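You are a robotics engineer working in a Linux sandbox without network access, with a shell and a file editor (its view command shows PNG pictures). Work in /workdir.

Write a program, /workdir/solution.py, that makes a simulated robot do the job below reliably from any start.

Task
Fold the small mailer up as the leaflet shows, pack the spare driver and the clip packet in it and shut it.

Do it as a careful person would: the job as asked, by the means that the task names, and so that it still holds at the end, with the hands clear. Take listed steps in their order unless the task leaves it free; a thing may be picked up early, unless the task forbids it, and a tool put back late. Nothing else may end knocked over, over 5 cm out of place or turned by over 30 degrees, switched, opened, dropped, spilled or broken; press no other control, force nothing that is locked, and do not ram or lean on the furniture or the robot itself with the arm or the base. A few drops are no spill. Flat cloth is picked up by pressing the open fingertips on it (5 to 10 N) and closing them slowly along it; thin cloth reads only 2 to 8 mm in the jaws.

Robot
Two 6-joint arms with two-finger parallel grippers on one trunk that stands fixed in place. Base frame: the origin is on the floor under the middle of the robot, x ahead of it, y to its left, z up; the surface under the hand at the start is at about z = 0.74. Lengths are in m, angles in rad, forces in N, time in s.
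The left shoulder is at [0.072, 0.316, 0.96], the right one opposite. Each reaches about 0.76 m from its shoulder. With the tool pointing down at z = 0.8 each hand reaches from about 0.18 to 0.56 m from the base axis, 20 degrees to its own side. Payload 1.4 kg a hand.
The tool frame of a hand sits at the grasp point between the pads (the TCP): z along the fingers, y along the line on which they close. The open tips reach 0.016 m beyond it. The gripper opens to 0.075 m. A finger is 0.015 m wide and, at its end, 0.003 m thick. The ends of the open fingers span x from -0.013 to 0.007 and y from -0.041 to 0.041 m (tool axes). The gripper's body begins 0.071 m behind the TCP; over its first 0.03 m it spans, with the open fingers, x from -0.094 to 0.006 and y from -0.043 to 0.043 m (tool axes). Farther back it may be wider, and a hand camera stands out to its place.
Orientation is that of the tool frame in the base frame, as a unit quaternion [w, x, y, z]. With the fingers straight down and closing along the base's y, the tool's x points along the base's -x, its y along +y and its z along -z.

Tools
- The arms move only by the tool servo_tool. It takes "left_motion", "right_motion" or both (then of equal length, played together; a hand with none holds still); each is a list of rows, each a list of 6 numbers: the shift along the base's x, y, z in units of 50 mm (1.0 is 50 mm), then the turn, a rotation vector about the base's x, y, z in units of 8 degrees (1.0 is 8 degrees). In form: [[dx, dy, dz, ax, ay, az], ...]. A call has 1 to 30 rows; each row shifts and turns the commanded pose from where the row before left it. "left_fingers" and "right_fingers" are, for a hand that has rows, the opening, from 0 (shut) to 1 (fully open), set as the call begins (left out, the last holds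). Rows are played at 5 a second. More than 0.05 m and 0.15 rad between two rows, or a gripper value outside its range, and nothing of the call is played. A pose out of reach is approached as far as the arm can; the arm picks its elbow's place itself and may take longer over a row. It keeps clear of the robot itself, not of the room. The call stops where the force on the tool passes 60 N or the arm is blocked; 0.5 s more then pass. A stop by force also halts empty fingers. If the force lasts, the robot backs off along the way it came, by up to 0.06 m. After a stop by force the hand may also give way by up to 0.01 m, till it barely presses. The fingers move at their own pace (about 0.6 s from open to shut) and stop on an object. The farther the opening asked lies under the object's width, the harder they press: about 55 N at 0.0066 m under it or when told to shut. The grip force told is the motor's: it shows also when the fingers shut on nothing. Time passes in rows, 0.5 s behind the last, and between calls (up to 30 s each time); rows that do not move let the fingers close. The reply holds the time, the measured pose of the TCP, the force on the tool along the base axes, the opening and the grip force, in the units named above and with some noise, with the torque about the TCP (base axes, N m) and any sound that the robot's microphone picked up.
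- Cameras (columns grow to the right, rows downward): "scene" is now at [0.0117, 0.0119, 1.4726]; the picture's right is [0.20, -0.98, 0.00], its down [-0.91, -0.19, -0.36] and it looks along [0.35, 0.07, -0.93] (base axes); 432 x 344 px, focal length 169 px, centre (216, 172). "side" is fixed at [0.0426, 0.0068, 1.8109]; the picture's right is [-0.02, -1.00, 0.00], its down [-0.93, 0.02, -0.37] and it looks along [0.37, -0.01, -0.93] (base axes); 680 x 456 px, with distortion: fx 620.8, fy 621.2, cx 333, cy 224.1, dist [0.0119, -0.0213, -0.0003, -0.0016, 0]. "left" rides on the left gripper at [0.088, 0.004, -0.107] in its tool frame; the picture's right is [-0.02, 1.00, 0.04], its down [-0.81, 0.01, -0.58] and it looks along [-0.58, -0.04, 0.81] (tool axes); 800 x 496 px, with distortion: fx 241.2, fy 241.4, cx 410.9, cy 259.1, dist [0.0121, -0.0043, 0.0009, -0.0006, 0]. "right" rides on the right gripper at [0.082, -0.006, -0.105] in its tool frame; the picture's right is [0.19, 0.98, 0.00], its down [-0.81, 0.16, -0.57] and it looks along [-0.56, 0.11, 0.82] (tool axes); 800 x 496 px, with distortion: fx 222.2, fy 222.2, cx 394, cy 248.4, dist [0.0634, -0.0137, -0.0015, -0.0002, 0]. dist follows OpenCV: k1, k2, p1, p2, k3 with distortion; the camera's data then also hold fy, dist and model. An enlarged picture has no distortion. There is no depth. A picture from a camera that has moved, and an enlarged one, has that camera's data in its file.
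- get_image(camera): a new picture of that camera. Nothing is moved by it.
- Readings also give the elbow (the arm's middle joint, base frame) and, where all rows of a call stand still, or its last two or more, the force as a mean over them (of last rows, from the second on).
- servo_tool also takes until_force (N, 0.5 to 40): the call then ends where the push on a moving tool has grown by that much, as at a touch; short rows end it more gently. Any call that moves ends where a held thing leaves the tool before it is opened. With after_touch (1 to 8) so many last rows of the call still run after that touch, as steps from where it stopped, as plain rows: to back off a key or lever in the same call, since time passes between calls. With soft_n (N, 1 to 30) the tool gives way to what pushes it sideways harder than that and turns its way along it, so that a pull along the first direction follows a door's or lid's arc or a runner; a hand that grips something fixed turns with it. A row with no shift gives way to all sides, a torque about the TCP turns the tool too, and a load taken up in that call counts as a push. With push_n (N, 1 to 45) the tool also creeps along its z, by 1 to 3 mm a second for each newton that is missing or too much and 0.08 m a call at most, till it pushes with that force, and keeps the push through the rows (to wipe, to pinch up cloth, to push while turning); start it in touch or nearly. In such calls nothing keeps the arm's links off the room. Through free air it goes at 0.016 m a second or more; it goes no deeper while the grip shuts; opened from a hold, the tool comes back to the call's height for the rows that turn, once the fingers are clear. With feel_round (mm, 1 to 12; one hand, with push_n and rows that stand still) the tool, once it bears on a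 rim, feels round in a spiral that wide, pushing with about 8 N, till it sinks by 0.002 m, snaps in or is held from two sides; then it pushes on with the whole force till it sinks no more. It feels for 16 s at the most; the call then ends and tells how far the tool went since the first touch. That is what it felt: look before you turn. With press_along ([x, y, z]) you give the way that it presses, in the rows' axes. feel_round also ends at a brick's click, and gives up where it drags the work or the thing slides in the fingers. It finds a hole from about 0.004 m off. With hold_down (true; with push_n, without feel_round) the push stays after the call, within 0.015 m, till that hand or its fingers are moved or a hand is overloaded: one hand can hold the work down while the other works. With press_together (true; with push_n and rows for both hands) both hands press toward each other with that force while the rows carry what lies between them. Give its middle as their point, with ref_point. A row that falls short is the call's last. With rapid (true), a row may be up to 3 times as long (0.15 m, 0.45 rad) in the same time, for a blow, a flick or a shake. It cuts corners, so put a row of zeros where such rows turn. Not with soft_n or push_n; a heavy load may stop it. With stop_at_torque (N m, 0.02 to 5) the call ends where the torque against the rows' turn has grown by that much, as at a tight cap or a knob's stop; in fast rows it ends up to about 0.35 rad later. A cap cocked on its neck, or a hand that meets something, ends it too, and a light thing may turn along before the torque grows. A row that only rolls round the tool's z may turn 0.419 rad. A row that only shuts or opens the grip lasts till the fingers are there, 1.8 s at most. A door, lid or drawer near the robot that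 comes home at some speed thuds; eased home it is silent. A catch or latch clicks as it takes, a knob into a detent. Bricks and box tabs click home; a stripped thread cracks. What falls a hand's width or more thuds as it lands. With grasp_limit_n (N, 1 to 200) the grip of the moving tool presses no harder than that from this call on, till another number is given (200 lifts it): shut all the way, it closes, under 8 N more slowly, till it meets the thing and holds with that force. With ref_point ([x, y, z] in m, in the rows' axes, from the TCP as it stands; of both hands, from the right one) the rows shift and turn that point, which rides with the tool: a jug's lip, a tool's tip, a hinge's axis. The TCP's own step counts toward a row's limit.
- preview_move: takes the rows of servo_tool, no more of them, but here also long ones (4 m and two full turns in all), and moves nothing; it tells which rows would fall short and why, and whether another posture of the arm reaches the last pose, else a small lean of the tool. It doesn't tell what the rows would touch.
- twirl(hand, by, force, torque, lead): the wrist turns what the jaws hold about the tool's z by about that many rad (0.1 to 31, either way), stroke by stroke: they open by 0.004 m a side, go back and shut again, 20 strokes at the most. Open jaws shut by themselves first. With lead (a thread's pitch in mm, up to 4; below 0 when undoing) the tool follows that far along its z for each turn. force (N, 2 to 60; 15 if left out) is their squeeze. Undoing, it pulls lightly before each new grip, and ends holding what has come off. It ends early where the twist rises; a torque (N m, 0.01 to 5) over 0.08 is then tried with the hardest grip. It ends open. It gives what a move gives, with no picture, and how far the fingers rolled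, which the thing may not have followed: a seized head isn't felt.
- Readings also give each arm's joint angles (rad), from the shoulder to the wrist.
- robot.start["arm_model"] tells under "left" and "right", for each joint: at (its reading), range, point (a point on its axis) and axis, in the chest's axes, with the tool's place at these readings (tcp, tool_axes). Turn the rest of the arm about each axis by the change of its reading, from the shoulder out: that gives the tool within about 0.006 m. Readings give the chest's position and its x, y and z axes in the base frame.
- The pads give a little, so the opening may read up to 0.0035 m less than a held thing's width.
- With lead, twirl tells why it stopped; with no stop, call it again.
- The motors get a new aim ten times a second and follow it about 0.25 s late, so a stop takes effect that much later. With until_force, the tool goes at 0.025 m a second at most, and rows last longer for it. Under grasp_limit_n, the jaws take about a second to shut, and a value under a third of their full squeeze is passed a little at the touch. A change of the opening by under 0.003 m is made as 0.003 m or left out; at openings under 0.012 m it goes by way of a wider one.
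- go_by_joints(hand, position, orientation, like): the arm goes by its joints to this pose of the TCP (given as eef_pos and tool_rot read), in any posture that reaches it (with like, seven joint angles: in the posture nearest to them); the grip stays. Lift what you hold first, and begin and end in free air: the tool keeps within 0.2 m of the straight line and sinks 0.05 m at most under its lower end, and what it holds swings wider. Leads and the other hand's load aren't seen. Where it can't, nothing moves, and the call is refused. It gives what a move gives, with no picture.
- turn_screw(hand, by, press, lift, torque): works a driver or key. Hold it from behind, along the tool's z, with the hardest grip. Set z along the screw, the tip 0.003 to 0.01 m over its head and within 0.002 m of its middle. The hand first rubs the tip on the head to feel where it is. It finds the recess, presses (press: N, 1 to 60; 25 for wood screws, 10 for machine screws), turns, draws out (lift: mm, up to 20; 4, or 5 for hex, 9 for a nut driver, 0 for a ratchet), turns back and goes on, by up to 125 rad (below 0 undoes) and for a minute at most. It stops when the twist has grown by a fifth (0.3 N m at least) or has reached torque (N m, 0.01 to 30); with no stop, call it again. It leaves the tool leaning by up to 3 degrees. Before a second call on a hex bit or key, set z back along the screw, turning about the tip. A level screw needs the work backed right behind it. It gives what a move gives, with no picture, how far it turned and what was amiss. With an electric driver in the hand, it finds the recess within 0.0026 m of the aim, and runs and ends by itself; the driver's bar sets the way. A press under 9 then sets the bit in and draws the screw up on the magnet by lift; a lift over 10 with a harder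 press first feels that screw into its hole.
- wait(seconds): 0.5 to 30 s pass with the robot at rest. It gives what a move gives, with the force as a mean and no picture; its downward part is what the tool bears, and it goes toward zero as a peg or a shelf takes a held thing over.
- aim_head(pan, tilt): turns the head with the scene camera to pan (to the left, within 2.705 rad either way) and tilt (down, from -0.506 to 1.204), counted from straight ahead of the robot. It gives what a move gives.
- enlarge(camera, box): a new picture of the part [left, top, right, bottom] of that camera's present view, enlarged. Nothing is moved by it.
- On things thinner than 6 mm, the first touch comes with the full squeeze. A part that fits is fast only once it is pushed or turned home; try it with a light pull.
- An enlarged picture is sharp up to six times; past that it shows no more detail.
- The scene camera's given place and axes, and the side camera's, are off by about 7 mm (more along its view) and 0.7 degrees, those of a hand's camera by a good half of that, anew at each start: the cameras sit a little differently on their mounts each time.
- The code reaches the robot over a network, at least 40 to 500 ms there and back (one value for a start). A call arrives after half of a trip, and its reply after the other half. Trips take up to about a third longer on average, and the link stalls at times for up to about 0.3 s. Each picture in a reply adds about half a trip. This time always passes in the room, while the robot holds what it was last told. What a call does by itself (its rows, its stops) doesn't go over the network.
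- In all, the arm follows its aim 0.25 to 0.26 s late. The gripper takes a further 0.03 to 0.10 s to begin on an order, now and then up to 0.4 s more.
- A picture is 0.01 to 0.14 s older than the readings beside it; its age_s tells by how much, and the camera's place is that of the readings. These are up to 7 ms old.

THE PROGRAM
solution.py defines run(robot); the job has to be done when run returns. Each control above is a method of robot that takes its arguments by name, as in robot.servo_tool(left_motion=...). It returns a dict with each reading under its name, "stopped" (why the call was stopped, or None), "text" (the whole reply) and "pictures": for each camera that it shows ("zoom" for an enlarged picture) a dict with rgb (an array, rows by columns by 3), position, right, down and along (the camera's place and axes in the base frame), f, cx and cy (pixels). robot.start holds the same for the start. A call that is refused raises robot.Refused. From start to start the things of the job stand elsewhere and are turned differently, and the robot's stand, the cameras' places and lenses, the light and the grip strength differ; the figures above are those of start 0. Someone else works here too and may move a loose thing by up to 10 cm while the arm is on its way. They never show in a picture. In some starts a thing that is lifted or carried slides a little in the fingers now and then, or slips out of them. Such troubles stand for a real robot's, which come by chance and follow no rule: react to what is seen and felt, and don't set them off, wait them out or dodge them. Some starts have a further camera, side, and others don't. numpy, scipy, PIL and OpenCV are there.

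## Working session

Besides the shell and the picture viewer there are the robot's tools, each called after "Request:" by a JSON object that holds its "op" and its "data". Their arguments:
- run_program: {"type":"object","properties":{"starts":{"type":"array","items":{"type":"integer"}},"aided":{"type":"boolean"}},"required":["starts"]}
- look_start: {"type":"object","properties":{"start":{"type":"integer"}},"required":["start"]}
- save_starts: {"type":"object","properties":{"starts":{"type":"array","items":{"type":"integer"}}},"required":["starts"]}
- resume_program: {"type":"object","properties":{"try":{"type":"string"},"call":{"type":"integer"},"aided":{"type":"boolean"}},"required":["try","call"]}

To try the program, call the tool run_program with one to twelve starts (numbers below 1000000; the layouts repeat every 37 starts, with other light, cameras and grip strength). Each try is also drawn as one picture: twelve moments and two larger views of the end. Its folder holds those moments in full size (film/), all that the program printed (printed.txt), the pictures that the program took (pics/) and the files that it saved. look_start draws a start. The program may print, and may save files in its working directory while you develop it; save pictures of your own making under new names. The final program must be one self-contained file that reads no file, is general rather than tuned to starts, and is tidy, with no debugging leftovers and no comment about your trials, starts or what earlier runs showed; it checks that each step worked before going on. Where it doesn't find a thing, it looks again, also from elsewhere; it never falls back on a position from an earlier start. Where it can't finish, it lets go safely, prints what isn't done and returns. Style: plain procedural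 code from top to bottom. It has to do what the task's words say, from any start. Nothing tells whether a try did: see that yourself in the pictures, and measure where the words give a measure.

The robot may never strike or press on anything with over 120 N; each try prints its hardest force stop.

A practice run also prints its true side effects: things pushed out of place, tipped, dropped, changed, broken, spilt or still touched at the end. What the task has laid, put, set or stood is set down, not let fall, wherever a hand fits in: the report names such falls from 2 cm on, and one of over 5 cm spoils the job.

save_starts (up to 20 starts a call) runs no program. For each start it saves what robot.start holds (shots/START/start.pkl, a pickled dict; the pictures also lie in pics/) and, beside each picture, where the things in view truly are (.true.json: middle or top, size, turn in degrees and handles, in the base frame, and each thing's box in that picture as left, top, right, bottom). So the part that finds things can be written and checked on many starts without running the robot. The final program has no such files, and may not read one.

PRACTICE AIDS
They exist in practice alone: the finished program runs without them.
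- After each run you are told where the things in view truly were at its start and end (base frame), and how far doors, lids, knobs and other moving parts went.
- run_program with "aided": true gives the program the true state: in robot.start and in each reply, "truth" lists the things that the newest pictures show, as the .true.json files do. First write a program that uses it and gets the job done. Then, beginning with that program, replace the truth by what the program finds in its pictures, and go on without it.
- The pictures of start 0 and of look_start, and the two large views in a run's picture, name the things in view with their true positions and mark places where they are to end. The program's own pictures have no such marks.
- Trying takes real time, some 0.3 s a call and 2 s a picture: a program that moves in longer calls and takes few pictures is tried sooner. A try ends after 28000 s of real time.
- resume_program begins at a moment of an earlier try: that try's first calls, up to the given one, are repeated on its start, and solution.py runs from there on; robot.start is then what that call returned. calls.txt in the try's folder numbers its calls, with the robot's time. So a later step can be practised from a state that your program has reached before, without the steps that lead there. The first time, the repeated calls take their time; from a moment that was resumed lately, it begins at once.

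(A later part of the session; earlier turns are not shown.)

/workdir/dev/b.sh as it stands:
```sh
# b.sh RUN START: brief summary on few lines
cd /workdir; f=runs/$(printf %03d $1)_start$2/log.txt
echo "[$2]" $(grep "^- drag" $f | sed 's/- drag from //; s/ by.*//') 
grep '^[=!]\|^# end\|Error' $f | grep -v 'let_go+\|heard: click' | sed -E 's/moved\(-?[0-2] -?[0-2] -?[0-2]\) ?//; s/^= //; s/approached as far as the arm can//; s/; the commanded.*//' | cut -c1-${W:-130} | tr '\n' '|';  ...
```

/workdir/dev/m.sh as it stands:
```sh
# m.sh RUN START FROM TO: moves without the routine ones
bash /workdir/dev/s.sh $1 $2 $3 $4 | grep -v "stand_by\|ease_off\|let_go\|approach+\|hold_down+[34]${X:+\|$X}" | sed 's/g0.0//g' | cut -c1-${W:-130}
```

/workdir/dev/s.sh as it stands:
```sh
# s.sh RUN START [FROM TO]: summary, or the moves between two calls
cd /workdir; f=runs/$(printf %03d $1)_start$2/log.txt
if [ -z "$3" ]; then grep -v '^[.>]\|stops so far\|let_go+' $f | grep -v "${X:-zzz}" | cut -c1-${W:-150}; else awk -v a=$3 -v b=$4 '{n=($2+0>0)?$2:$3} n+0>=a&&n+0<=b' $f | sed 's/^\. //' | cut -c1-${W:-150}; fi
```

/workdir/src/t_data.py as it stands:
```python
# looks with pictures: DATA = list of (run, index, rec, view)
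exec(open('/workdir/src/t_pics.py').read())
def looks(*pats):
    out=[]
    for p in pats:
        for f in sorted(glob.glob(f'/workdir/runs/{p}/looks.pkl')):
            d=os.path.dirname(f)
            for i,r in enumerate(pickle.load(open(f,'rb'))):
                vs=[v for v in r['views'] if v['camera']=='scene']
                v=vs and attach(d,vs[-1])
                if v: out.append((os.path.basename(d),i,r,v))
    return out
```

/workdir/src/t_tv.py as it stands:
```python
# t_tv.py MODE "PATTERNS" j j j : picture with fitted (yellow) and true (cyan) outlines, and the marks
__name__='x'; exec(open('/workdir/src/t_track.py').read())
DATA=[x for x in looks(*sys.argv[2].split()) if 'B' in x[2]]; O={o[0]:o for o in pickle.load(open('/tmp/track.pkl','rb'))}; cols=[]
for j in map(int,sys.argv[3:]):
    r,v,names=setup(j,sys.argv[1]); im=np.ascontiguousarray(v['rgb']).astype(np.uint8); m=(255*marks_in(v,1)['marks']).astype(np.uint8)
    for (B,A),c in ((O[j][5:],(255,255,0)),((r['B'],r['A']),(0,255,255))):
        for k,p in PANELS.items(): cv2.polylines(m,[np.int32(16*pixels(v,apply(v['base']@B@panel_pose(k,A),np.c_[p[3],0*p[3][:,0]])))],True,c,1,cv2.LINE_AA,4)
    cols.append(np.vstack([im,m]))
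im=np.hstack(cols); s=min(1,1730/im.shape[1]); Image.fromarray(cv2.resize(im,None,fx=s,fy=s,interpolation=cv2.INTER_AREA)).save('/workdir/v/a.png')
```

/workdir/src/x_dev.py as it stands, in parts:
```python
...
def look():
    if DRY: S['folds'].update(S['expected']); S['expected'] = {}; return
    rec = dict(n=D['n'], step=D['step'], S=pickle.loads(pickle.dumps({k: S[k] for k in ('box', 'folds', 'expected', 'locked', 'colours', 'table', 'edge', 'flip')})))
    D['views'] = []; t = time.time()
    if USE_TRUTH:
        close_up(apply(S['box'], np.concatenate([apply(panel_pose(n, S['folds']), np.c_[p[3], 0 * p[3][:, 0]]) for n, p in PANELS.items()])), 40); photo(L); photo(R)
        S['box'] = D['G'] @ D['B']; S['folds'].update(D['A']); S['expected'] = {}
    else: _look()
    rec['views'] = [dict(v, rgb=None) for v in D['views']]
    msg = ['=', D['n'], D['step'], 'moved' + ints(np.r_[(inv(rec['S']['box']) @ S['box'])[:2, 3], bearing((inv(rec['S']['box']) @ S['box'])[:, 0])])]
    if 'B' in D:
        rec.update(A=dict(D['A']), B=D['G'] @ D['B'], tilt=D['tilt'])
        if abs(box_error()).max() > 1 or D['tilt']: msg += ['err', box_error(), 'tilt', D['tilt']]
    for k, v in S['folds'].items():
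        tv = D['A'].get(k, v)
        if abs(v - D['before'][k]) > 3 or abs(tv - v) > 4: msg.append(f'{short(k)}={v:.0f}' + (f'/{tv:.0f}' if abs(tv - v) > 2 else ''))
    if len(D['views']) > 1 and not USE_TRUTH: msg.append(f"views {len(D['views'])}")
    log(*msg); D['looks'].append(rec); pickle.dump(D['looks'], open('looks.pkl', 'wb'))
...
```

Request:
{"op": "run_program", "data": {"starts": [2,36,3,17,23,13], "aided": true}}

```text
start 2: the program ran to its end; ended at 1207 s after 613 calls; force stops 0; side effects: none; picture: runs/087_start2/film.png
truly, at the start (base frame, m): small mailer middle [0.415, -0.206, 0.749], turned -147.0 degrees; spare driver middle [0.423, -0.486, 0.757], turned -98.0 degrees; small mailer inside top [0.417, -0.21, 0.75], turned -147.0 degrees; clip packet middle [0.427, 0.168, 0.755], turned -52.0 degrees; small mailer right back ear middle [0.368, -0.332, 0.749], turned to 0.0 degrees (shut 90.0, open 0.0); small mailer right lid wing middle [0.42, -0.394, 0.749], turned to 0.0 degrees (shut 90.0, open 0.0); small mailer right inner wall middle [0.263, -0.306, 0.749], turned to -0.0 degrees (shut 90.0, open 0.0); small mailer right wall top middle [0.289, -0.289, 0.749], turned to -0.0 degrees (shut 90.0, open 0.0); small mailer right outer wall middle [0.316, -0.271, 0.749], turned to -0.0 degrees (shut 90.0, open 0.0); small mailer front wall middle [0.37, -0.139, 0.749], turned to 0.0 degrees (shut 90.0, open 0.0); small mailer back wall middle [0.459, -0.274, 0.749], turned to -0.0 degrees (shut 90.0, open 0.0); small mailer lid middle [0.502, -0.34, 0.749], turned to -0.0 degrees (shut 90.0, open 0.0); small mailer right front ear middle [0.281, -0.199, 0.749], turned to -0.0 degrees (shut 90.0, open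 0.0); small mailer left front ear middle [0.461, -0.081, 0.749], turned to -0.0 degrees (shut 90.0, open 0.0); small mailer tuck flap middle [0.543, -0.402, 0.749], turned to -0.0 degrees (shut 90.0, open 0.0); small mailer left lid wing middle [0.584, -0.286, 0.749], turned to 0.0 degrees (shut 90.0, open 0.0)
truly, at the end (base frame, m): small mailer middle [0.424, 0.004, 0.749], turned -93.0 degrees; spare driver middle [0.439, 0.009, 0.76], turned 88.0 degrees; small mailer inside top [0.428, 0.003, 0.75], turned -93.0 degrees; clip packet middle [0.434, 0.002, 0.776], turned 89.0 degrees; small mailer right wall top middle [0.419, -0.081, 0.807], turned to 81.7 degrees (shut 90.0, open 0.0); small mailer left wall top middle [0.428, 0.089, 0.807], turned to 85.2 degrees (shut 90.0, open 0.0); small mailer left front ear middle [0.399, 0.09, 0.777], turned to 89.4 degrees (shut 90.0, open 0.0); small mailer right front ear middle [0.39, -0.08, 0.777], turned to 89.4 degrees (shut 90.0, open 0.0); small mailer right outer wall middle [0.419, -0.085, 0.778], turned to 89.6 degrees (shut 90.0, open 0.0); small mailer left outer wall middle [0.428, 0.092, 0.778], turned to 89.5 degrees (shut 90.0, open 0.0); small mailer right inner wall middle [0.42, -0.078, 0.78], turned to 97.6 degrees (shut 90.0, open 0.0); small mailer left inner wall middle [0.428, 0.085, 0.779], turned to 94.0 degrees (shut 90.0, open 0.0); small mailer right lid wing middle [0.421, -0.074, 0.783], turned to 89.1 degrees (shut 90.0, open 0.0); small mailer left lid wing middle [0.429, 0.081, 0.783], turned to 89.0 degrees (shut 90.0, open 0.0); small mailer right back ear middle [0.448, -0.083, 0.776], turned to 89.5 degrees (shut 90.0, open 0.0); small mailer left back ear middle [0.457, 0.087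, 0.776], turned to 89.5 degrees (shut 90.0, open 0.0)
truly, parts that move: small mailer right back ear turns from 90 (shut) to 0 (open) degrees: 0 at the start, -37.2 to 148.3 on the way, 89.5 at the end; small mailer right lid wing turns from 90 (shut) to 0 (open) degrees: 0 at the start, -1 to 172 on the way, 89.1 at the end; small mailer right inner wall turns from 90 (shut) to 0 (open) degrees: -0 at the start, -0.4 to 111.2 on the way, 97.6 at the end; small mailer right wall top turns from 90 (shut) to 0 (open) degrees: -0 at the start, -0 to 99 on the way, 81.7 at the end; small mailer right outer wall turns from 90 (shut) to 0 (open) degrees: -0 at the start, -0.1 to 90.5 on the way, 89.6 at the end; small mailer front wall turns from 90 (shut) to 0 (open) degrees: 0 at the start, 0 to 155.6 on the way, 89.3 at the end; small mailer back wall turns from 90 (shut) to 0 (open) degrees: -0 at the start, -0 to 151.3 on the way, 91.1 at the end; small mailer lid turns from 90 (shut) to 0 (open) degrees: -0 at the start, -0.8 to 91.5 on the way, 91.4 at the end

start 36: the program ran to its end; ended at 1374 s after 641 calls; force stops 0; side effects: none; picture: runs/087_start36/film.png
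truly, at the start (base frame, m): small mailer middle [0.525, 0.038, 0.743], turned 127.0 degrees; spare driver middle [0.521, 0.315, 0.75], turned -170.0 degrees; small mailer inside top [0.521, 0.036, 0.745], turned 127.0 degrees; clip packet middle [0.635, -0.21, 0.75], turned 171.0 degrees; small mailer right lid wing middle [0.338, 0.02, 0.743], turned to 0.0 degrees (shut 90.0, open 0.0); small mailer right back ear middle [0.397, 0.076, 0.743], turned to 0.0 degrees (shut 90.0, open 0.0); small mailer right inner wall middle [0.415, 0.183, 0.743], turned to 0.0 degrees (shut 90.0, open 0.0); small mailer right wall top middle [0.434, 0.158, 0.743], turned to -0.0 degrees (shut 90.0, open 0.0); small mailer right outer wall middle [0.454, 0.132, 0.743], turned to -0.0 degrees (shut 90.0, open 0.0); small mailer lid middle [0.398, -0.058, 0.743], turned to -0.0 degrees (shut 90.0, open 0.0); small mailer tuck flap middle [0.338, -0.103, 0.743], turned to -0.0 degrees (shut 90.0, open 0.0); small mailer back wall middle [0.46, -0.01, 0.743], turned to -0.0 degrees (shut 90.0, open 0.0); small mailer right front ear middle [0.523, 0.172, 0.743], turned to -0.0 degrees (shut 90.0, open 0.0); small mailer left lid wing middle [0.457, -0.136, 0.743], turned to 0.0 degrees (shut 90.0, open 0.0); small mailer front wall middle [0.589, 0.087, 0.743], turned to 0.0 degrees (shut 90.0, open 0.0); small mailer left back ear middle [0.527, -0.095, 0.743], turned to 0.0 degrees (shut 90.0, open 0.0)
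truly, at the end (base frame, m): small mailer middle [0.461, 0.012, 0.744], turned -90.0 degrees; spare driver middle [0.475, 0.009, 0.753], turned 90.0 degrees; small mailer inside top [0.465, 0.012, 0.745], turned -90.0 degrees; clip packet middle [0.473, 0.011, 0.77], turned -89.0 degrees; small mailer left wall top middle [0.461, 0.097, 0.802], turned to 80.6 degrees (shut 90.0, open 0.0); small mailer left front ear middle [0.432, 0.097, 0.771], turned to 89.4 degrees (shut 90.0, open 0.0); small mailer right wall top middle [0.46, -0.073, 0.801], turned to 94.9 degrees (shut 90.0, open 0.0); small mailer left outer wall middle [0.461, 0.101, 0.773], turned to 89.6 degrees (shut 90.0, open 0.0); small mailer right front ear middle [0.431, -0.073, 0.771], turned to 89.4 degrees (shut 90.0, open 0.0); small mailer left inner wall middle [0.461, 0.094, 0.774], turned to 98.6 degrees (shut 90.0, open 0.0); small mailer left lid wing middle [0.462, 0.09, 0.778], turned to 89.0 degrees (shut 90.0, open 0.0); small mailer right outer wall middle [0.46, -0.076, 0.773], turned to 89.6 degrees (shut 90.0, open 0.0); small mailer right inner wall middle [0.46, -0.07, 0.773], turned to 85.2 degrees (shut 90.0, open 0.0); small mailer right lid wing middle [0.461, -0.065, 0.778], turned to 90.0 degrees (shut 90.0, open 0.0); small mailer left back ear middle [0.49, 0.097, 0.771], turned to 89.5 degrees (shut 90.0, open 0.0); small mailer right back ear middle [0.489, -0.073, 0.771], turned to 89.5 degrees (shut 90.0, open 0.0)
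truly, parts that move: small mailer right lid wing turns from 90 (shut) to 0 (open) degrees: 0 at the start, -1.7 to 172 on the way, 90 at the end; small mailer right back ear turns from 90 (shut) to 0 (open) degrees: 0 at the start, -70.3 to 158.3 on the way, 89.5 at the end; small mailer right inner wall turns from 90 (shut) to 0 (open) degrees: 0 at the start, -0.5 to 111.1 on the way, 85.2 at the end; small mailer right wall top turns from 90 (shut) to 0 (open) degrees: -0 at the start, -0 to 98 on the way, 94.9 at the end; small mailer right outer wall turns from 90 (shut) to 0 (open) degrees: -0 at the start, -0.8 to 90.4 on the way, 89.6 at the end; small mailer lid turns from 90 (shut) to 0 (open) degrees: -0 at the start, -9.5 to 91.4 on the way, 91.3 at the end; small mailer tuck flap turns from 90 (shut) to 0 (open) degrees: -0 at the start, -0 to 126.5 on the way, 88.3 at the end; small mailer back wall turns from 90 (shut) to 0 (open) degrees: -0 at the start, -0 to 160.1 on the way, 91.2 at the end

start 3: the program ran to its end; ended at 648 s after 299 calls; force stops 0; side effects: none; picture: runs/087_start3/film.png
truly, at the start (base frame, m): small mailer middle [0.515, -0.053, 0.74], turned 86.0 degrees; spare driver middle [0.337, -0.386, 0.747], turned -141.0 degrees; small mailer inside top [0.511, -0.052, 0.741], turned 86.0 degrees; clip packet middle [0.39, 0.242, 0.746], turned -104.0 degrees; small mailer left lid wing middle [0.349, -0.139, 0.74], turned to 0.0 degrees (shut 90.0, open 0.0); small mailer right lid wing middle [0.363, 0.057, 0.74], turned to 0.0 degrees (shut 90.0, open 0.0); small mailer tuck flap middle [0.281, -0.036, 0.74], turned to -0.0 degrees (shut 90.0, open 0.0); small mailer left back ear middle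 [0.428, -0.154, 0.74], turned to 0.0 degrees (shut 90.0, open 0.0); small mailer lid middle [0.356, -0.041, 0.74], turned to -0.0 degrees (shut 90.0, open 0.0); small mailer left wall top middle [0.504, -0.202, 0.74], turned to -0.0 degrees (shut 90.0, open 0.0); small mailer left inner wall middle [0.502, -0.234, 0.74], turned to -0.0 degrees (shut 90.0, open 0.0); small mailer left outer wall middle [0.507, -0.17, 0.74], turned to -0.0 degrees (shut 90.0, open 0.0); small mailer right back ear middle [0.444, 0.06, 0.74], turned to 0.0 degrees (shut 90.0, open 0.0); small mailer back wall middle [0.435, -0.047, 0.74], turned to -0.0 degrees (shut 90.0, open 0.0); small mailer left front ear middle [0.586, -0.166, 0.74], turned to -0.0 degrees (shut 90.0, open 0.0); small mailer right outer wall middle [0.524, 0.065, 0.74], turned to -0.0 degrees (shut 90.0, open 0.0)
truly, at the end (base frame, m): small mailer middle [0.421, -0.049, 0.74], turned 14.0 degrees; spare driver middle [0.337, -0.386, 0.747], turned -141.0 degrees; small mailer inside top [0.42, -0.045, 0.741], turned 14.0 degrees; clip packet middle [0.386, 0.369, 0.746], turned -90.0 degrees; small mailer left front ear middle [0.334, -0.147, 0.755], turned to 0.0 degrees (shut 90.0, open 0.0); small mailer tuck flap middle [0.404, 0.021, 0.92], turned to 18.7 degrees (shut 90.0, open 0.0); small mailer front wall middle [0.439, -0.122, 0.756], turned to 33.8 degrees (shut 90.0, open 0.0); small mailer lid middle [0.405, 0.018, 0.846], turned to 0.7 degrees (shut 90.0, open 0.0); small mailer left lid wing middle [0.31, -0.005, 0.847], turned to 0.2 degrees (shut 90.0, open 0.0); small mailer left wall top middle [0.276, -0.084, 0.74], turned to 0.0 degrees (shut 90.0, open 0.0); small mailer left inner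 wall middle [0.245, -0.092, 0.74], turned to -0.0 degrees (shut 90.0, open 0.0); small mailer right lid wing middle [0.5, 0.041, 0.847], turned to 0.2 degrees (shut 90.0, open 0.0); small mailer left outer wall middle [0.307, -0.077, 0.74], turned to 0.3 degrees (shut 90.0, open 0.0); small mailer left back ear middle [0.303, -0.016, 0.766], turned to -9.0 degrees (shut 90.0, open 0.0); small mailer right front ear middle [0.543, -0.096, 0.755], turned to 0.0 degrees (shut 90.0, open 0.0); small mailer back wall middle [0.408, 0.006, 0.768], turned to 80.5 degrees (shut 90.0, open 0.0)
truly, parts that move: small mailer left lid wing turns from 90 (shut) to 0 (open) degrees: 0 at the start, 0 to 0.2 on the way, 0.2 at the end; small mailer right lid wing turns from 90 (shut) to 0 (open) degrees: 0 at the start, 0 to 0.2 on the way, 0.2 at the end; small mailer tuck flap turns from 90 (shut) to 0 (open) degrees: -0 at the start, -0 to 40.9 on the way, 18.7 at the end; small mailer left back ear turns from 90 (shut) to 0 (open) degrees: 0 at the start, -23.2 to 0 on the way, -9 at the end; small mailer lid turns from 90 (shut) to 0 (open) degrees: -0 at the start, -0 to 9.4 on the way, 0.7 at the end; small mailer left wall top turns from 90 (shut) to 0 (open) degrees: -0 at the start, -0 to 0.1 on the way, 0 at the end; small mailer left inner wall turns from 90 (shut) to 0 (open) degrees: -0 at the start, -0 to -0 on the way, -0 at the end; small mailer left outer wall turns from 90 (shut) to 0 (open) degrees: -0 at the start, -0 to 0.5 on the way, 0.3 at the end
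The mailer is not folded, packed and shut: the front wall doesn't stay up.

start 17: the program ran to its end; ended at 1184 s after 592 calls; force stops 0; side effects: none; picture: runs/087_start17/film.png
truly, at the start (base frame, m): small mailer middle [0.412, 0.213, 0.741], turned -150.0 degrees; spare driver middle [0.349, 0.432, 0.749], turned -123.0 degrees; small mailer inside top [0.414, 0.21, 0.743], turned -150.0 degrees; clip packet middle [0.568, -0.057, 0.747], turned 170.0 degrees; small mailer right front ear middle [0.279, 0.227, 0.741], turned to -0.0 degrees (shut 90.0, open 0.0); small mailer front wall middle [0.371, 0.282, 0.741], turned to 0.0 degrees (shut 90.0, open 0.0); small mailer right outer wall middle [0.31, 0.154, 0.741], turned to -0.0 degrees (shut 90.0, open 0.0); small mailer right wall top middle [0.282, 0.137, 0.741], turned to -0.0 degrees (shut 90.0, open 0.0); small mailer right inner wall middle [0.255, 0.121, 0.741], turned to -0.0 degrees (shut 90.0, open 0.0); small mailer left front ear middle [0.464, 0.336, 0.741], turned to -0.0 degrees (shut 90.0, open 0.0); small mailer right back ear middle [0.359, 0.091, 0.741], turned to 0.0 degrees (shut 90.0, open 0.0); small mailer back wall middle [0.452, 0.144, 0.741], turned to -0.0 degrees (shut 90.0, open 0.0); small mailer left outer wall middle [0.513, 0.273, 0.741], turned to -0.0 degrees (shut 90.0, open 0.0); small mailer left wall top middle [0.541, 0.289, 0.741], turned to -0.0 degrees (shut 90.0, open 0.0); small mailer left back ear middle [0.544, 0.199, 0.741], turned to 0.0 degrees (shut 90.0, open 0.0); small mailer right lid wing middle [0.408, 0.026, 0.741], turned to 0.0 degrees (shut 90.0, open 0.0)
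truly, at the end (base frame, m): small mailer middle [0.417, 0.0, 0.741], turned -89.0 degrees; spare driver middle [0.428, -0.006, 0.752], turned 90.0 degrees; small mailer inside top [0.421, 0.0, 0.743], turned -89.0 degrees; clip packet middle [0.431, 0.0, 0.769], turned -90.0 degrees; small mailer right wall top middle [0.417, -0.085, 0.8], turned to 84.2 degrees (shut 90.0, open 0.0); small mailer left wall top middle [0.416, 0.085, 0.8], turned to 81.7 degrees (shut 90.0, open 0.0); small mailer right front ear middle [0.388, -0.085, 0.769], turned to 89.4 degrees (shut 90.0, open 0.0); small mailer right outer wall middle [0.417, -0.089, 0.771], turned to 89.5 degrees (shut 90.0, open 0.0); small mailer left front ear middle [0.386, 0.085, 0.769], turned to 89.4 degrees (shut 90.0, open 0.0); small mailer right inner wall middle [0.417, -0.081, 0.772], turned to 95.1 degrees (shut 90.0, open 0.0); small mailer left outer wall middle [0.416, 0.088, 0.771], turned to 89.6 degrees (shut 90.0, open 0.0); small mailer right lid wing middle [0.418, -0.076, 0.776], turned to 92.4 degrees (shut 90.0, open 0.0); small mailer left inner wall middle [0.416, 0.081, 0.772], turned to 97.5 degrees (shut 90.0, open 0.0); small mailer left lid wing middle [0.417, 0.077, 0.776], turned to 89.0 degrees (shut 90.0, open 0.0); small mailer right back ear middle [0.446, -0.085, 0.769], turned to 89.5 degrees (shut 90.0, open 0.0); small mailer left back ear middle [0.444, 0.085, 0.769], turned to 89.5 degrees (shut 90.0, open 0.0)
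truly, parts that move: small mailer right front ear turns from 90 (shut) to 0 (open) degrees: -0 at the start, -56.6 to 153 on the way, 89.4 at the end; small mailer front wall turns from 90 (shut) to 0 (open) degrees: 0 at the start, -1.1 to 154.3 on the way, 89.2 at the end; small mailer right outer wall turns from 90 (shut) to 0 (open) degrees: -0 at the start, -0.1 to 90.4 on the way, 89.5 at the end; small mailer right wall top turns from 90 (shut) to 0 (open) degrees: -0 at the start, -0.1 to 98.4 on the way, 84.2 at the end; small mailer right inner wall turns from 90 (shut) to 0 (open) degrees: -0 at the start, -0.2 to 111.2 on the way, 95.1 at the end; small mailer left front ear turns from 90 (shut) to 0 (open) degrees: -0 at the start, -51.7 to 153 on the way, 89.4 at the end; small mailer right back ear turns from 90 (shut) to 0 (open) degrees: 0 at the start, -56.2 to 149 on the way, 89.5 at the end; small mailer back wall turns from 90 (shut) to 0 (open) degrees: -0 at the start, -0.1 to 155.7 on the way, 91.2 at the end

start 23: the program ran to its end; ended at 1158 s after 585 calls; force stops 0; side effects: none; picture: runs/087_start23/film.png
truly, at the start (base frame, m): small mailer middle [0.407, -0.047, 0.748], turned -174.0 degrees; spare driver middle [0.331, 0.207, 0.756], turned 139.0 degrees; small mailer inside top [0.408, -0.051, 0.75], turned -174.0 degrees; clip packet middle [0.406, -0.408, 0.754], turned -168.0 degrees; small mailer right lid wing middle [0.325, -0.216, 0.748], turned to 0.0 degrees (shut 90.0, open 0.0); small mailer right back ear middle [0.308, -0.136, 0.748], turned to 0.0 degrees (shut 90.0, open 0.0); small mailer lid middle [0.423, -0.206, 0.748], turned to -0.0 degrees (shut 90.0, open 0.0);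 small mailer tuck flap middle [0.43, -0.281, 0.748], turned to -0.0 degrees (shut 90.0, open 0.0); small mailer back wall middle [0.415, -0.128, 0.748], turned to -0.0 degrees (shut 90.0, open 0.0); small mailer right outer wall middle [0.29, -0.059, 0.748], turned to -0.0 degrees (shut 90.0, open 0.0); small mailer right wall top middle [0.258, -0.062, 0.748], turned to -0.0 degrees (shut 90.0, open 0.0); small mailer right inner wall middle [0.227, -0.065, 0.748], turned to -0.0 degrees (shut 90.0, open 0.0); small mailer left lid wing middle [0.52, -0.197, 0.748], turned to 0.0 degrees (shut 90.0, open 0.0); small mailer left back ear middle [0.522, -0.116, 0.748], turned to 0.0 degrees (shut 90.0, open 0.0); small mailer right front ear middle [0.293, 0.021, 0.748], turned to -0.0 degrees (shut 90.0, open 0.0); small mailer front wall middle [0.4, 0.032, 0.748], turned to 0.0 degrees (shut 90.0, open 0.0)
truly, at the end (base frame, m): small mailer middle [0.403, 0.006, 0.748], turned -87.0 degrees; spare driver middle [0.418, 0.004, 0.759], turned -90.0 degrees; small mailer inside top [0.407, 0.006, 0.75], turned -87.0 degrees; small mailer left wall top middle [0.398, 0.091, 0.807], turned to 80.9 degrees (shut 90.0, open 0.0); small mailer left front ear middle [0.369, 0.089, 0.776], turned to 89.4 degrees (shut 90.0, open 0.0); small mailer left outer wall middle [0.398, 0.094, 0.778], turned to 89.6 degrees (shut 90.0, open 0.0); small mailer right wall top middle [0.407, -0.079, 0.807], turned to 83.3 degrees (shut 90.0, open 0.0); small mailer left inner wall middle [0.398, 0.087, 0.779], turned to 98.3 degrees (shut 90.0, open 0.0); small mailer left lid wing middle [0.4, 0.083, 0.783], turned to 89.0 degrees (shut 90.0, open 0.0); small mailer right front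 ear middle [0.378, -0.081, 0.776], turned to 89.4 degrees (shut 90.0, open 0.0); small mailer left back ear middle [0.427, 0.092, 0.776], turned to 89.5 degrees (shut 90.0, open 0.0); small mailer right outer wall middle [0.407, -0.082, 0.778], turned to 89.6 degrees (shut 90.0, open 0.0); small mailer right inner wall middle [0.407, -0.075, 0.779], turned to 95.9 degrees (shut 90.0, open 0.0); small mailer right lid wing middle [0.408, -0.071, 0.783], turned to 90.6 degrees (shut 90.0, open 0.0); small mailer right back ear middle [0.435, -0.078, 0.776], turned to 89.5 degrees (shut 90.0, open 0.0); small mailer lid middle [0.403, 0.006, 0.804], turned to 91.5 degrees (shut 90.0, open 0.0)
truly, parts that move: small mailer right lid wing turns from 90 (shut) to 0 (open) degrees: 0 at the start, -0.4 to 172 on the way, 90.6 at the end; small mailer right back ear turns from 90 (shut) to 0 (open) degrees: 0 at the start, -74.2 to 146.7 on the way, 89.5 at the end; small mailer lid turns from 90 (shut) to 0 (open) degrees: -0 at the start, -7.1 to 91.5 on the way, 91.5 at the end; small mailer tuck flap turns from 90 (shut) to 0 (open) degrees: -0 at the start, -0.1 to 124 on the way, 88.1 at the end; small mailer back wall turns from 90 (shut) to 0 (open) degrees: -0 at the start, -0 to 159.4 on the way, 91.2 at the end; small mailer right outer wall turns from 90 (shut) to 0 (open) degrees: -0 at the start, -0.1 to 90.5 on the way, 89.6 at the end; small mailer right wall top turns from 90 (shut) to 0 (open) degrees: -0 at the start, -0 to 98.4 on the way, 83.3 at the end; small mailer right inner wall turns from 90 (shut) to 0 (open) degrees: -0 at the start, -0 to 111.6 on the way, 95.9 at the end

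start 13: the program ran to its end; ended at 1338 s after 663 calls; force stops 0; side effects: none; picture: runs/087_start13/film.png
truly, at the start (base frame, m): small mailer middle [0.436, -0.203, 0.743], turned -32.0 degrees; spare driver middle [0.572, 0.225, 0.75], turned -55.0 degrees; small mailer inside top [0.438, -0.199, 0.745], turned -32.0 degrees; clip packet middle [0.344, -0.399, 0.75], turned 53.0 degrees; small mailer left front ear middle [0.303, -0.214, 0.743], turned to -0.0 degrees (shut 90.0, open 0.0); small mailer front wall middle [0.394, -0.271, 0.743], turned to 0.0 degrees (shut 90.0, open 0.0); small mailer left outer wall middle [0.336, -0.141, 0.743], turned to -0.0 degrees (shut 90.0, open 0.0); small mailer left wall top middle [0.309, -0.124, 0.743], turned to -0.0 degrees (shut 90.0, open 0.0); small mailer left inner wall middle [0.282, -0.108, 0.743], turned to -0.0 degrees (shut 90.0, open 0.0); small mailer left back ear middle [0.386, -0.079, 0.743], turned to 0.0 degrees (shut 90.0, open 0.0); small mailer right front ear middle [0.486, -0.326, 0.743], turned to -0.0 degrees (shut 90.0, open 0.0); small mailer back wall middle [0.479, -0.134, 0.743], turned to -0.0 degrees (shut 90.0, open 0.0); small mailer right outer wall middle [0.536, -0.264, 0.743], turned to -0.0 degrees (shut 90.0, open 0.0); small mailer right wall top middle [0.564, -0.281, 0.743], turned to -0.0 degrees (shut 90.0, open 0.0); small mailer left lid wing middle [0.437, -0.015, 0.743], turned to 0.0 degrees (shut 90.0, open 0.0); small mailer right back ear middle [0.569, -0.192, 0.743], turned to 0.0 degrees (shut 90.0, open 0.0)
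truly, at the end (base frame, m): small mailer middle [0.377, -0.033, 0.743], turned -118.0 degrees; spare driver middle [0.397, -0.048, 0.753], turned 63.0 degrees; small mailer inside top [0.38, -0.035, 0.745], turned -118.0 degrees; clip packet middle [0.399, -0.041, 0.771], turned 65.0 degrees; small mailer right lid wing middle [0.347, -0.099, 0.831], turned to 103.1 degrees (shut 90.0, open 0.0); small mailer right wall top middle [0.337, -0.108, 0.802], turned to 84.0 degrees (shut 90.0, open 0.0); small mailer right back ear middle [0.362, -0.121, 0.77], turned to 89.5 degrees (shut 90.0, open 0.0); small mailer right outer wall middle [0.335, -0.111, 0.773], turned to 89.6 degrees (shut 90.0, open 0.0); small mailer right inner wall middle [0.339, -0.105, 0.774], turned to 95.2 degrees (shut 90.0, open 0.0); small mailer tuck flap middle [0.35, -0.018, 0.878], turned to 69.5 degrees (shut 90.0, open 0.0); small mailer lid middle [0.396, -0.043, 0.843], turned to 33.1 degrees (shut 90.0, open 0.0); small mailer right front ear middle [0.312, -0.094, 0.771], turned to 89.5 degrees (shut 90.0, open 0.0); small mailer left lid wing middle [0.415, 0.029, 0.831], turned to 103.4 degrees (shut 90.0, open 0.0); small mailer left wall top middle [0.417, 0.043, 0.802], turned to 81.2 degrees (shut 90.0, open 0.0); small mailer left front ear middle [0.391, 0.056, 0.771], turned to 89.5 degrees (shut 90.0, open 0.0); small mailer back wall middle [0.422, -0.057, 0.773], turned to 91.3 degrees (shut 90.0, open 0.0)
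truly, parts that move: small mailer left front ear turns from 90 (shut) to 0 (open) degrees: -0 at the start, -57.3 to 157.9 on the way, 89.5 at the end; small mailer front wall turns from 90 (shut) to 0 (open) degrees: 0 at the start, 0 to 154.5 on the way, 90.5 at the end; small mailer left outer wall turns from 90 (shut) to 0 (open) degrees: -0 at the start, -0.1 to 90.4 on the way, 89.6 at the end; small mailer left wall top turns from 90 (shut) to 0 (open) degrees: -0 at the start, -0 to 98.9 on the way, 81.2 at the end; small mailer left inner wall turns from 90 (shut) to 0 (open) degrees: -0 at the start, -0 to 113.8 on the way, 98 at the end; small mailer left back ear turns from 90 (shut) to 0 (open) degrees: 0 at the start, -69.1 to 152.2 on the way, 89.5 at the end; small mailer right front ear turns from 90 (shut) to 0 (open) degrees: -0 at the start, -53.5 to 153.7 on the way, 89.5 at the end; small mailer back wall turns from 90 (shut) to 0 (open) degrees: -0 at the start, -0 to 159.8 on the way, 91.3 at the end
The mailer is not shut: the wings don't stay folded.
```

```bash
cd /workdir; sed -i 's/if abs(box_error()).max() > 1 or/if abs(box_error()).max() > 2 or/' src/x_dev.py; for s in 2 36 3 17 23 13; do bash dev/b.sh 87 $s | sed -E 's/err \[[^]]*\] tilt 0.0 ?//g'; done
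```

```text
[2] (445 -250 -147) (445 -122 -145) (450 -0 -143) (459 -9 -179)
158 start_tuck moved(0 3 -0) tuck=16/18|173 start_back_wall back=34 tuck=19|197 fold_back_wall back=90 Lbe=-33/-17 Rbe=-17|212 start_front_wall front=14 back=82 Lbe=-33/-17|243 fold_front_wall moved(-2 3 -3) front=92 Lfe=-34/-30 Lbe=-33/-17 Rfe=-31|252 <lambda> front=89 Lbe=-18|267 start_side moved(-3 3 2) Linner=17|282 start_side moved(2 4 -3) Rinner=16|302 fold_ears front=85 back=74 Lfe=92 Lbe=88|322 fold_ears Rfe=88 Rbe=86|337 raise_side Router=37|348 crease_side Router=29 Rtop=45/47 Rinner=15/13|365 straighten_walls front=89 back=91|389 roll_side Router=90 Rtop=81 Rinner=98|404 raise_side Louter=38|415 crease_side moved(3 1 0) err [ 1.1 -0.2  0.2] tilt 0 Louter=31 Ltop=48 Linner=12|439 roll_side Louter=90 Ltop=81 Linner=98|458 <lambda> moved(-6 2 -0) Ltop=81/85|478 <lambda> Ltop=81/85|499 fold_tuck moved(-4 -8 1) tuck=27 Ltop=81/85|518 fold_tuck moved(-1 4 -0) tuck=69 Ltop=81/85|558 fold_wings moved(-1 5 0) lid=28/25 Ltop=81/85 Lwing=106/104 Rwing=104|571 square_wing moved(7 2 0) Ltop=81/85 Rwing=85|584 square_wing moved(-5 1 -1) err [ 0.7 -1.1 -0. ] tilt 0 Ltop=81/85 Lwing=85|! TEXT 601 tuck_in+28 stopped in row 2 (left hand): the held thing left the tool|613 tuck_in moved(-1 8 -3) lid=88/91 tuck=85/88 Ltop=81/85 Lwing=89 Rwing=91/89|# end 613 t=1206 real 1353 cpu 113|
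[36] (481 3 127) (492 -12 147) (491 -10 176)
163 start_tuck tuck=18|178 start_back_wall back=34|201 fold_back_wall back=96 Lbe=-26/-37 Rbe=-37|! TEXT 211 pry+17 the left forearm leant on something, up to 5 N|! TEXT 212 wait+1 the left forearm leant on something, up to 7 N|216 start_front_wall front=4 back=80 Lbe=-26/-36|231 start_front_wall front=16/14 Lbe=-26/-36|262 fold_front_wall front=92 Lfe=-30 Lbe=-26/-36 Rfe=-32|271 <lambda> moved(-4 -1 0) Lbe=-34/-36|286 start_side Linner=17|301 start_side Rinner=17|321 fold_ears front=84 Lfe=92/89 Lbe=86|341 fold_ears back=74 Rfe=88 Rbe=77|356 fold_ears Rbe=93|371 raise_side Router=38 Rinner=20/18|382 crease_side moved(-3 1 -0) Router=30 Rtop=45/49 Rinner=18/13|395 straighten_walls back=92 Rinner=17/13|419 roll_side front=88 Router=90 Rtop=81 Rinner=98|434 raise_side err [ 0.4 -1.1  0. ] tilt 0 Louter=36 Linner=21/18|445 crease_side Louter=30 Ltop=48 Linner=14|469 roll_side err [ 0.5 -1.   0.2] tilt 0 Louter=90 Ltop=81 Linner=98|487 <lambda> err [ 0.6 -1.1  0.1] tilt 0|507 <lambda> err [ 0.5 -1.2  0.1] tilt 0|528 fold_tuck moved(-4 -9 1) err [ 0.6 -1.2  0.1] tilt 0 tuck=28|547 fold_tuck moved(-2 3 -0) tuck=71|587 fold_wings moved(-3 6 -1) err [ 0.8 -1.1  0.1] tilt 0 lid=24 Lwing=104 Rwing=103|600 square_wing err [ 0.8 -1.   0.2] tilt 0 Rwing=85|613 square_wing Lwing=86 Rwing=88|641 tuck_in lid=92 tuck=88 Lwing=89 Rtop=81/95 Rinner=98/85|# end 641 t=1373 real 1537 cpu 121|
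[3] (456 -49 86) (421 -2 84) (421 27 42) (417 27 17)
158 start_tuck moved(2 3 1) tuck=20|173 start_back_wall back=33|197 fold_back_wall back=87 Lbe=-7 Rbe=-19/-9|212 start_front_wall moved(-1 6 -2) front=13 back=84 Rbe=-19/-9|237 fold_front_wall moved(-1 20 14) front=36/34 Rbe=-19/-9|! TEXT 245 fold_front_wall+11 the right forearm leant on something, up to 17 N|! TEXT 245 fold_front_wall+11 stopped in row 4 (right hand): the arm was blocked|! CUT 245 fold_front_wall stopped in row 4 (right hand): the arm was blocked|255 fold_front_wall Rbe=-19/-9|! TEXT 263 fold_front_wall+11 the right forearm leant on something, up to 16 N|! TEXT 263 fold_front_wall+11 stopped in row 6 (right hand): the arm was blocked (forearm on something outside)|! CUT 263 fold_front_wall stopped in row 6 (right hand): the arm was blocked (forearm on something outside)|273 fold_front_wall moved(3 -1 -0) Rbe=-19/-9|! TEXT 281 fold_front_wall+11 the right forearm leant on something, up to 16 N|! TEXT 281 fold_front_wall+11 stopped in row 7 (right hand): the arm was blocked|! CUT 281 fold_front_wall stopped in row 7 (right hand): the arm was blocked|291 fold_front_wall moved(3 -4 0) Rbe=-19/-9|# end 299 t=648 real 528 cpu 40|
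[17] (434 168 -150) (459 48 -151) (398 17 167) (468 -1 177)
160 start_tuck tuck=20/18|175 start_back_wall back=34|197 fold_back_wall back=93 Lbe=-26/-28 Rbe=-28|212 start_front_wall front=16 back=83|243 fold_front_wall front=92 Lfe=-42/-28 Rfe=-30|252 <lambda> moved(-3 -1 -0) front=89 Lfe=-39/-28|267 start_side Lfe=-34/-28 Linner=19|282 start_side Lfe=-29 Rinner=19|302 fold_ears back=78 Lfe=89 Lbe=89|322 fold_ears back=75 Rfe=91 Rbe=87|337 raise_side Router=37|348 crease_side Router=30 Rtop=47 Rinner=15|361 straighten_walls back=92|387 roll_side Router=90 Rtop=81 Rinner=98|402 raise_side Louter=35 Linner=24/21|413 crease_side Louter=29 Ltop=49/46 Linner=13/16|439 roll_side err [ 0.6 -1.   0.1] tilt 0 Louter=90 Ltop=81 Linner=98|457 <lambda> err [ 0.7 -1.1  0.3] tilt 0|477 <lambda> err [ 0.7 -1.1  0.3] tilt 0|498 fold_tuck moved(-3 -1 0) tuck=69|538 fold_wings err [ 0.6 -1.3  0. ] tilt 0 lid=25 Lwing=106/104 Rwing=104|551 square_wing err [ 0.5 -1.1 -0.2] tilt 0 Rwing=84|564 square_wing err [ 0.6 -1.3 -0.1] tilt 0 Lwing=85 Rwing=91|592 tuck_in lid=92 tuck=88 Lwing=85/89|# end 592 t=1184 real 1248 cpu 111|
[23] (418 -98 -174) (411 0 -175)
130 start_tuck tuck=20|145 start_back_wall back=34|169 fold_back_wall back=96 Lbe=-33/-40 Rbe=-41|184 start_front_wall front=16 back=82 Lbe=-33/-40|216 fold_front_wall front=92 Lfe=-30 Lbe=-33/-40 Rfe=-32|225 <lambda> moved(-3 -3 -0) Lbe=-37/-40|240 start_side moved(-4 2 1) Linner=19|255 start_side moved(3 2 -1) Rinner=20|275 fold_ears Lfe=92/89 Lbe=85|295 fold_ears Rfe=90 Rbe=85|310 raise_side Router=35 Rinner=23/21|321 crease_side Router=29 Rtop=45 Rinner=16|334 straighten_walls back=92|360 roll_side moved(5 -1 -1) Rbe=85/89 Router=90 Rtop=81 Rinner=98|375 raise_side Louter=34 Linner=23/20 Rbe=85/89|386 crease_side Louter=29 Ltop=47 Linner=14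 Rbe=85/89|412 roll_side moved(-6 -2 0) err [ 0.4 -1.1 -0.2] tilt 0 Lbe=85/90 Louter=90 Ltop=81 Linner=98 Rbe=85/90|430 <lambda> moved(5 1 2) Lbe=85/90 Rbe=85/89|450 <lambda> Lbe=85/90 Rbe=85/89|471 fold_tuck moved(-3 -4 1) err [ 0.5 -1.1 -0.1] tilt 0 tuck=28 Lbe=85/90 Rbe=85/89|490 fold_tuck err [ 0.5 -1.4  0.3] tilt 0 tuck=71 Lbe=85/90 Rbe=85/89|530 fold_wings moved(0 5 -0) err [ 0.4 -1.5  0.2] tilt 0 lid=22/25 Lbe=85/90 Lwing=106/104 Rbe=85/90 Rwing=106/104|543 square_wing err [ 0.7 -1.7 -0.1] tilt 0 Lbe=85/90 Rbe=85/89 Rwing=85|556 square_wing err [ 0.7 -2.  -0.3] tilt 0 Lbe=85/90 Lwing=85 Rbe=85/89 Rwing=91|! TEXT 571 tuck_in+24 stopped in row 13 (left hand): the held thing left the tool|585 tuck_in moved(-6 -6 4) err [ 0.  -1.7  0. ] tilt 0 lid=92 tuck=83/88 Lbe=85/90 Lwing=89 Rbe=85/90|# end 585 t=1158 real 1272 cpu 112|
[13] (455 -159 -32) (450 -33 -31) (468 -33 -26) (470 -30 -23) (456 4 1)
172 start_tuck tuck=19|187 start_back_wall back=32|210 fold_back_wall back=94 Lbe=-32 Rbe=-23/-34|225 start_front_wall front=9/13 back=83 Rbe=-23/-34|256 fold_front_wall front=92 Lfe=-31 Rfe=-31/-28 Rbe=-23/-34|265 <lambda> Rbe=-33|280 start_side moved(-3 3 2) Linner=18|295 start_side moved(1 3 -2) Rinner=15|315 fold_ears front=85 Lfe=92 Lbe=89|335 fold_ears back=73 Rfe=90 Rbe=75|350 fold_ears Rbe=93|365 raise_side Router=36 Rinner=20/18|376 crease_side Router=28 Rtop=45 Rinner=13|393 straighten_walls front=91 back=92|419 roll_side Router=90 Rtop=81 Rinner=98|434 raise_side Louter=36 Linner=22/19|445 crease_side Louter=29 Ltop=49 Linner=15|471 roll_side Louter=90 Ltop=81 Linner=98|489 <lambda> err [-0.2 -1.1  0.4] tilt 0|508 <lambda> err [-0.1 -1.2  0.3] tilt 0|529 fold_tuck moved(-2 -6 1) err [-0.1 -2.1  0.1] tilt 0 tuck=28|548 fold_tuck moved(-0 3 -0) err [-0.1 -1.9  0.2] tilt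 0 tuck=68/70|588 fold_wings moved(-3 6 -0) err [-0.3 -2.5  0.1] tilt 0 lid=24 tuck=63/70 Lwing=92/104 Rwing=86/104|631 fold_wings moved(32 -41 -28) lid=31 tuck=64/70 Lwing=107/103 Rwing=73/103 views 3|! CUT 633 fold_wings a pose is out of reach|643 fold_wings tuck=62/70 Rwing=73/103|! CUT 645 fold_wings a pose is out of reach|655 fold_wings tuck=61/70 Rwing=72/103|# end 663 t=1338 real 1473 cpu 134|
```

```bash
cd /workdir; bash dev/m.sh 87 3 213 236; bash dev/m.sh 87 2 220 236; bash dev/m.sh 87 2 482 514 | grep -v 'release\|grip_lid'
```

```text
- edge 222 0.15
214 fold_front_wall+8 l(-25 4 49)e(-0 1 -1)F(-2 4 0)
218 hold_down+5 l(-17 10 4)e(-2 -5 2)F(0 -1 25)
220 fold_front_wall+11 r(46 -107 1)e(-2 -2 0)F(-0 -0 1)
221 fold_front_wall+14 r(45 -96 22)e(-3 -4 3)F(1 -3 -3) front=27
222 fold_front_wall+14 r(48 -89 30)e(-0 -3 1)F(1 -2 -4) box(-0 2 1 0) front=36
223 fold_front_wall+14 r(49 -81 35)e(1 -2 -1)F(2 -3 -4) box(-0 6 2 0) front=41
224 fold_front_wall+14 r(49 -71 41)e(1 2 1)F(2 -3 -3) box(-1 9 3 0) front=52
225 fold_front_wall+14 r(49 -57 47)e(1 3 3)F(-2 -2 -1) box(-2 12 4 0) front=65
226 fold_front_wall+14 r(51 -44 46)e(3 1 1)F(-3 -3 2) box(-3 19 8 0) front=67
227 fold_front_wall+14 r(52 -34 37)e(4 -1 -4)F(-2 -3 1) box(-5 25 10 0) front=64
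228 fold_front_wall+14 r(50 -28 18)e(2 -6 -16)F(-2 -3 0) box(-7 29 12 0) front=50
229 overfold+6 r(45 -22 2)e(-3 -7 -24)F(-1 -3 2) box(-7 29 12 0) front=53
231 overfold+8 r(46 -80 34)e(-2 -0 -2)F(-0 0 -0)g6.1 box(-8 31 13 0) front=34
232 fold_front_wall+20 r(30 -150 79)e(-0 0 -1)F(2 -0 -1)g6.1 box(-8 31 13 0)
233 fold_front_wall+22 l(-18 21 4)e(-3 6 2)F(1 0 3)g6.1 box(-1 20 14 0)
234 fold_front_wall+23 l(-23 3 31)e(2 -2 1)F(-3 3 -0)g6.1 box(-1 19 14 0)
235 fold_front_wall+24 l(-188 159 138)e(2 -1 -2)F(3 -4 -0)g6.1 box(-1 19 14 0)
220 fold_front_wall+11 l(-48 -108 0)e(0 -3 -1)F(-5 -3 -1)
221 fold_front_wall+14 l(-46 -95 22)e(2 -2 3)F(-2 -3 -4) front=29
222 fold_front_wall+14 l(-46 -89 31)e(2 -3 2)F(1 -2 -2) front=39
223 fold_front_wall+14 l(-48 -82 33)e(0 -3 -3)F(-4 -6 -4) box(-0 2 -1 0) front=45
224 fold_front_wall+14 l(-47 -73 40)e(1 0 0)F(2 -4 -2) box(0 2 -1 0) front=57
225 fold_front_wall+14 l(-47 -58 46)e(1 5 3)F(-0 -4 -2) box(-0 2 -1 0) front=76
226 fold_front_wall+14 l(-48 -42 48)e(0 5 3)F(-1 -4 1) box(-0 3 -1 0) front=96
227 fold_front_wall+14 l(-48 -33 36)e(0 -2 -4)F(6 -4 4) box(-0 3 -1 0) front=111
228 fold_front_wall+14 l(-49 -21 29)e(-1 0 -5)F(-4 -3 3) box(-0 3 -1 0) front=134
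229 overfold+6 l(-49 -20 28)e(-1 -2 -1)F(2 -5 6) box(-0 3 -1 0) front=136 Rfe=-4 Lfe=-4
230 overfold+6 l(-49 -19 27)e(-1 -2 -1)F(2 -5 8) box(-0 3 -1 0) front=138 Rfe=-8 Lfe=-8
231 overfold+6 l(-49 -18 26)e(-1 -2 -1)F(1 -6 10) box(-0 3 -1 0) front=140 Rfe=-12 Lfe=-12
232 overfold+6 l(-50 -16 26)e(-2 -1 -1)F(1 -7 12) box(-0 4 -2 0) front=143 Rfe=-17 Lfe=-17
233 overfold+6 l(-50 -14 25)e(-2 0 0)F(2 -7 13) box(-0 5 -2 0) front=144 Rfe=-21 Lfe=-21
234 overfold+6 l(-50 -12 24)e(-2 1 1)F(2 -7 15) box(-0 5 -2 0) front=146 Rfe=-27 Lfe=-27
235 overfold+6 l(-50 -11 24)e(-2 1 2)F(2 -8 17) box(-0 5 -3 0) front=148 Rfe=-33 Lfe=-33
487 fold_tuck+10 l(-21 60 239)e(-1 0 0)F(-0 -2 0) box(-2 1 -0 0)
488 fold_tuck+11 l(-21 62 196)e(-1 1 3)F(-1 1 1) box(-2 1 -0 0)
489 sweep_flap+4 l(-22 37 183)e(-2 -1 -7)F(-1 1 1) r(-18 36 192)e(2 -2 2)F(0 -9 0)g2.2 tuck=40
490 sweep_flap+4 l(-23 36 183)e(-3 12 4)F(-1 4 4) r(-19 19 181)e(1 -5 2)F(1 -3 -0)g2.2 box(-2 -3 1 0) tuck=37
491 sweep_flap+4 l(-24 41 173)e(-4 24 10)F(-0 3 4) r(-20 7 166)e(0 -10 2)F(-0 0 -4)g2.2 box(-2 -7 2 0)
492 sweep_flap+4 l(-28 47 161)e(-8 29 15)F(0 4 6) r(-21 3 149)e(-1 -15 3)F(1 1 -5)g2.2 box(-2 -13 3 0) tuck=50
494 fold_tuck+14 l(-20 40 193)e(-0 3 3)F(-0 -1 1) r(-20 30 194)e(-0 -8 4)F(0 -4 -0)g2.2 box(-3 -9 1 0) tuck=28
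495 fold_tuck+15 l(-141 2 226)e(-1 2 -4)F(1 -0 -2) box(-3 -9 1 0)
= 499 fold_tuck moved(-4 -8 1) tuck=27 Ltop=81/85
> 499 fold_tuck  1
506 fold_tuck+10 l(-23 61 238)e(-3 1 -0)F(-1 -3 -0) box(-3 -1 1 0)
507 fold_tuck+11 l(-22 62 195)e(-2 2 2)F(-1 0 3) box(-3 -0 0 0)
508 sweep_flap+4 l(-21 31 183)e(-1 -6 -6)F(-0 1 1) r(-16 44 195)e(4 7 5)F(0 -1 -4)g2.2 box(-1 7 -0 0) tuck=55
509 sweep_flap+4 l(-21 25 179)e(-1 2 2)F(-1 4 4) r(-17 26 182)e(3 4 4)F(-0 -3 -2)g2.2 box(-1 5 0 0) tuck=62
510 sweep_flap+4 l(-22 19 159)e(-2 3 -1)F(-1 2 4) r(-18 18 164)e(2 2 4)F(1 0 -1)g2.2 box(-1 5 -0 0) tuck=91
511 sweep_flap+4 l(-24 25 141)e(-4 5 -0)F(-1 0 4) r(-19 22 146)e(1 2 5)F(1 3 -0)g2.2 box(-1 5 -0 0) tuck=120
513 fold_tuck+14 l(-22 38 191)e(-2 1 1)F(1 1 2) r(-18 39 195)e(2 1 6)F(1 -0 -1)g2.2 box(-0 4 -0 0) tuck=70
514 fold_tuck+15 l(-143 1 225)e(-3 1 -5)F(-0 2 -1) box(-0 4 -0 0)
```

```bash
cd /workdir; python3 src/t_track.py n 087_start13 | tail -7 | cut -c1-110; python3 src/t_tv.py n 087_start13 20 22 23
```

```text
18 087_start13 <lambda> [ 0.2  1.1 -0.4] 0.12
20 087_start13 fold_tuck [ 0.1  2.1 -0.1] 0.07
22 087_start13 fold_wings [ 0.3  2.5 -0.1] 0.11 tuck=63/70 Lwing=92/104 Rwing=86/104
23 087_start13 fold_wings [ 0.2 -0.1 -0.2] 0.08 tuck=63/70 Rwing=72/103
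24 087_start13 fold_wings [ 0.4  0.5 -0.2] 0.08 back=94/91 tuck=62/70 Rwing=73/103
25 087_start13 fold_wings [ 0.4  0.7 -0.1] 0.08 back=95/91 tuck=61/70 Rwing=72/103
26 rms [0.4 0.7 0.2] mis [ 1.   2.   8.4 12.2] t 3.5
```

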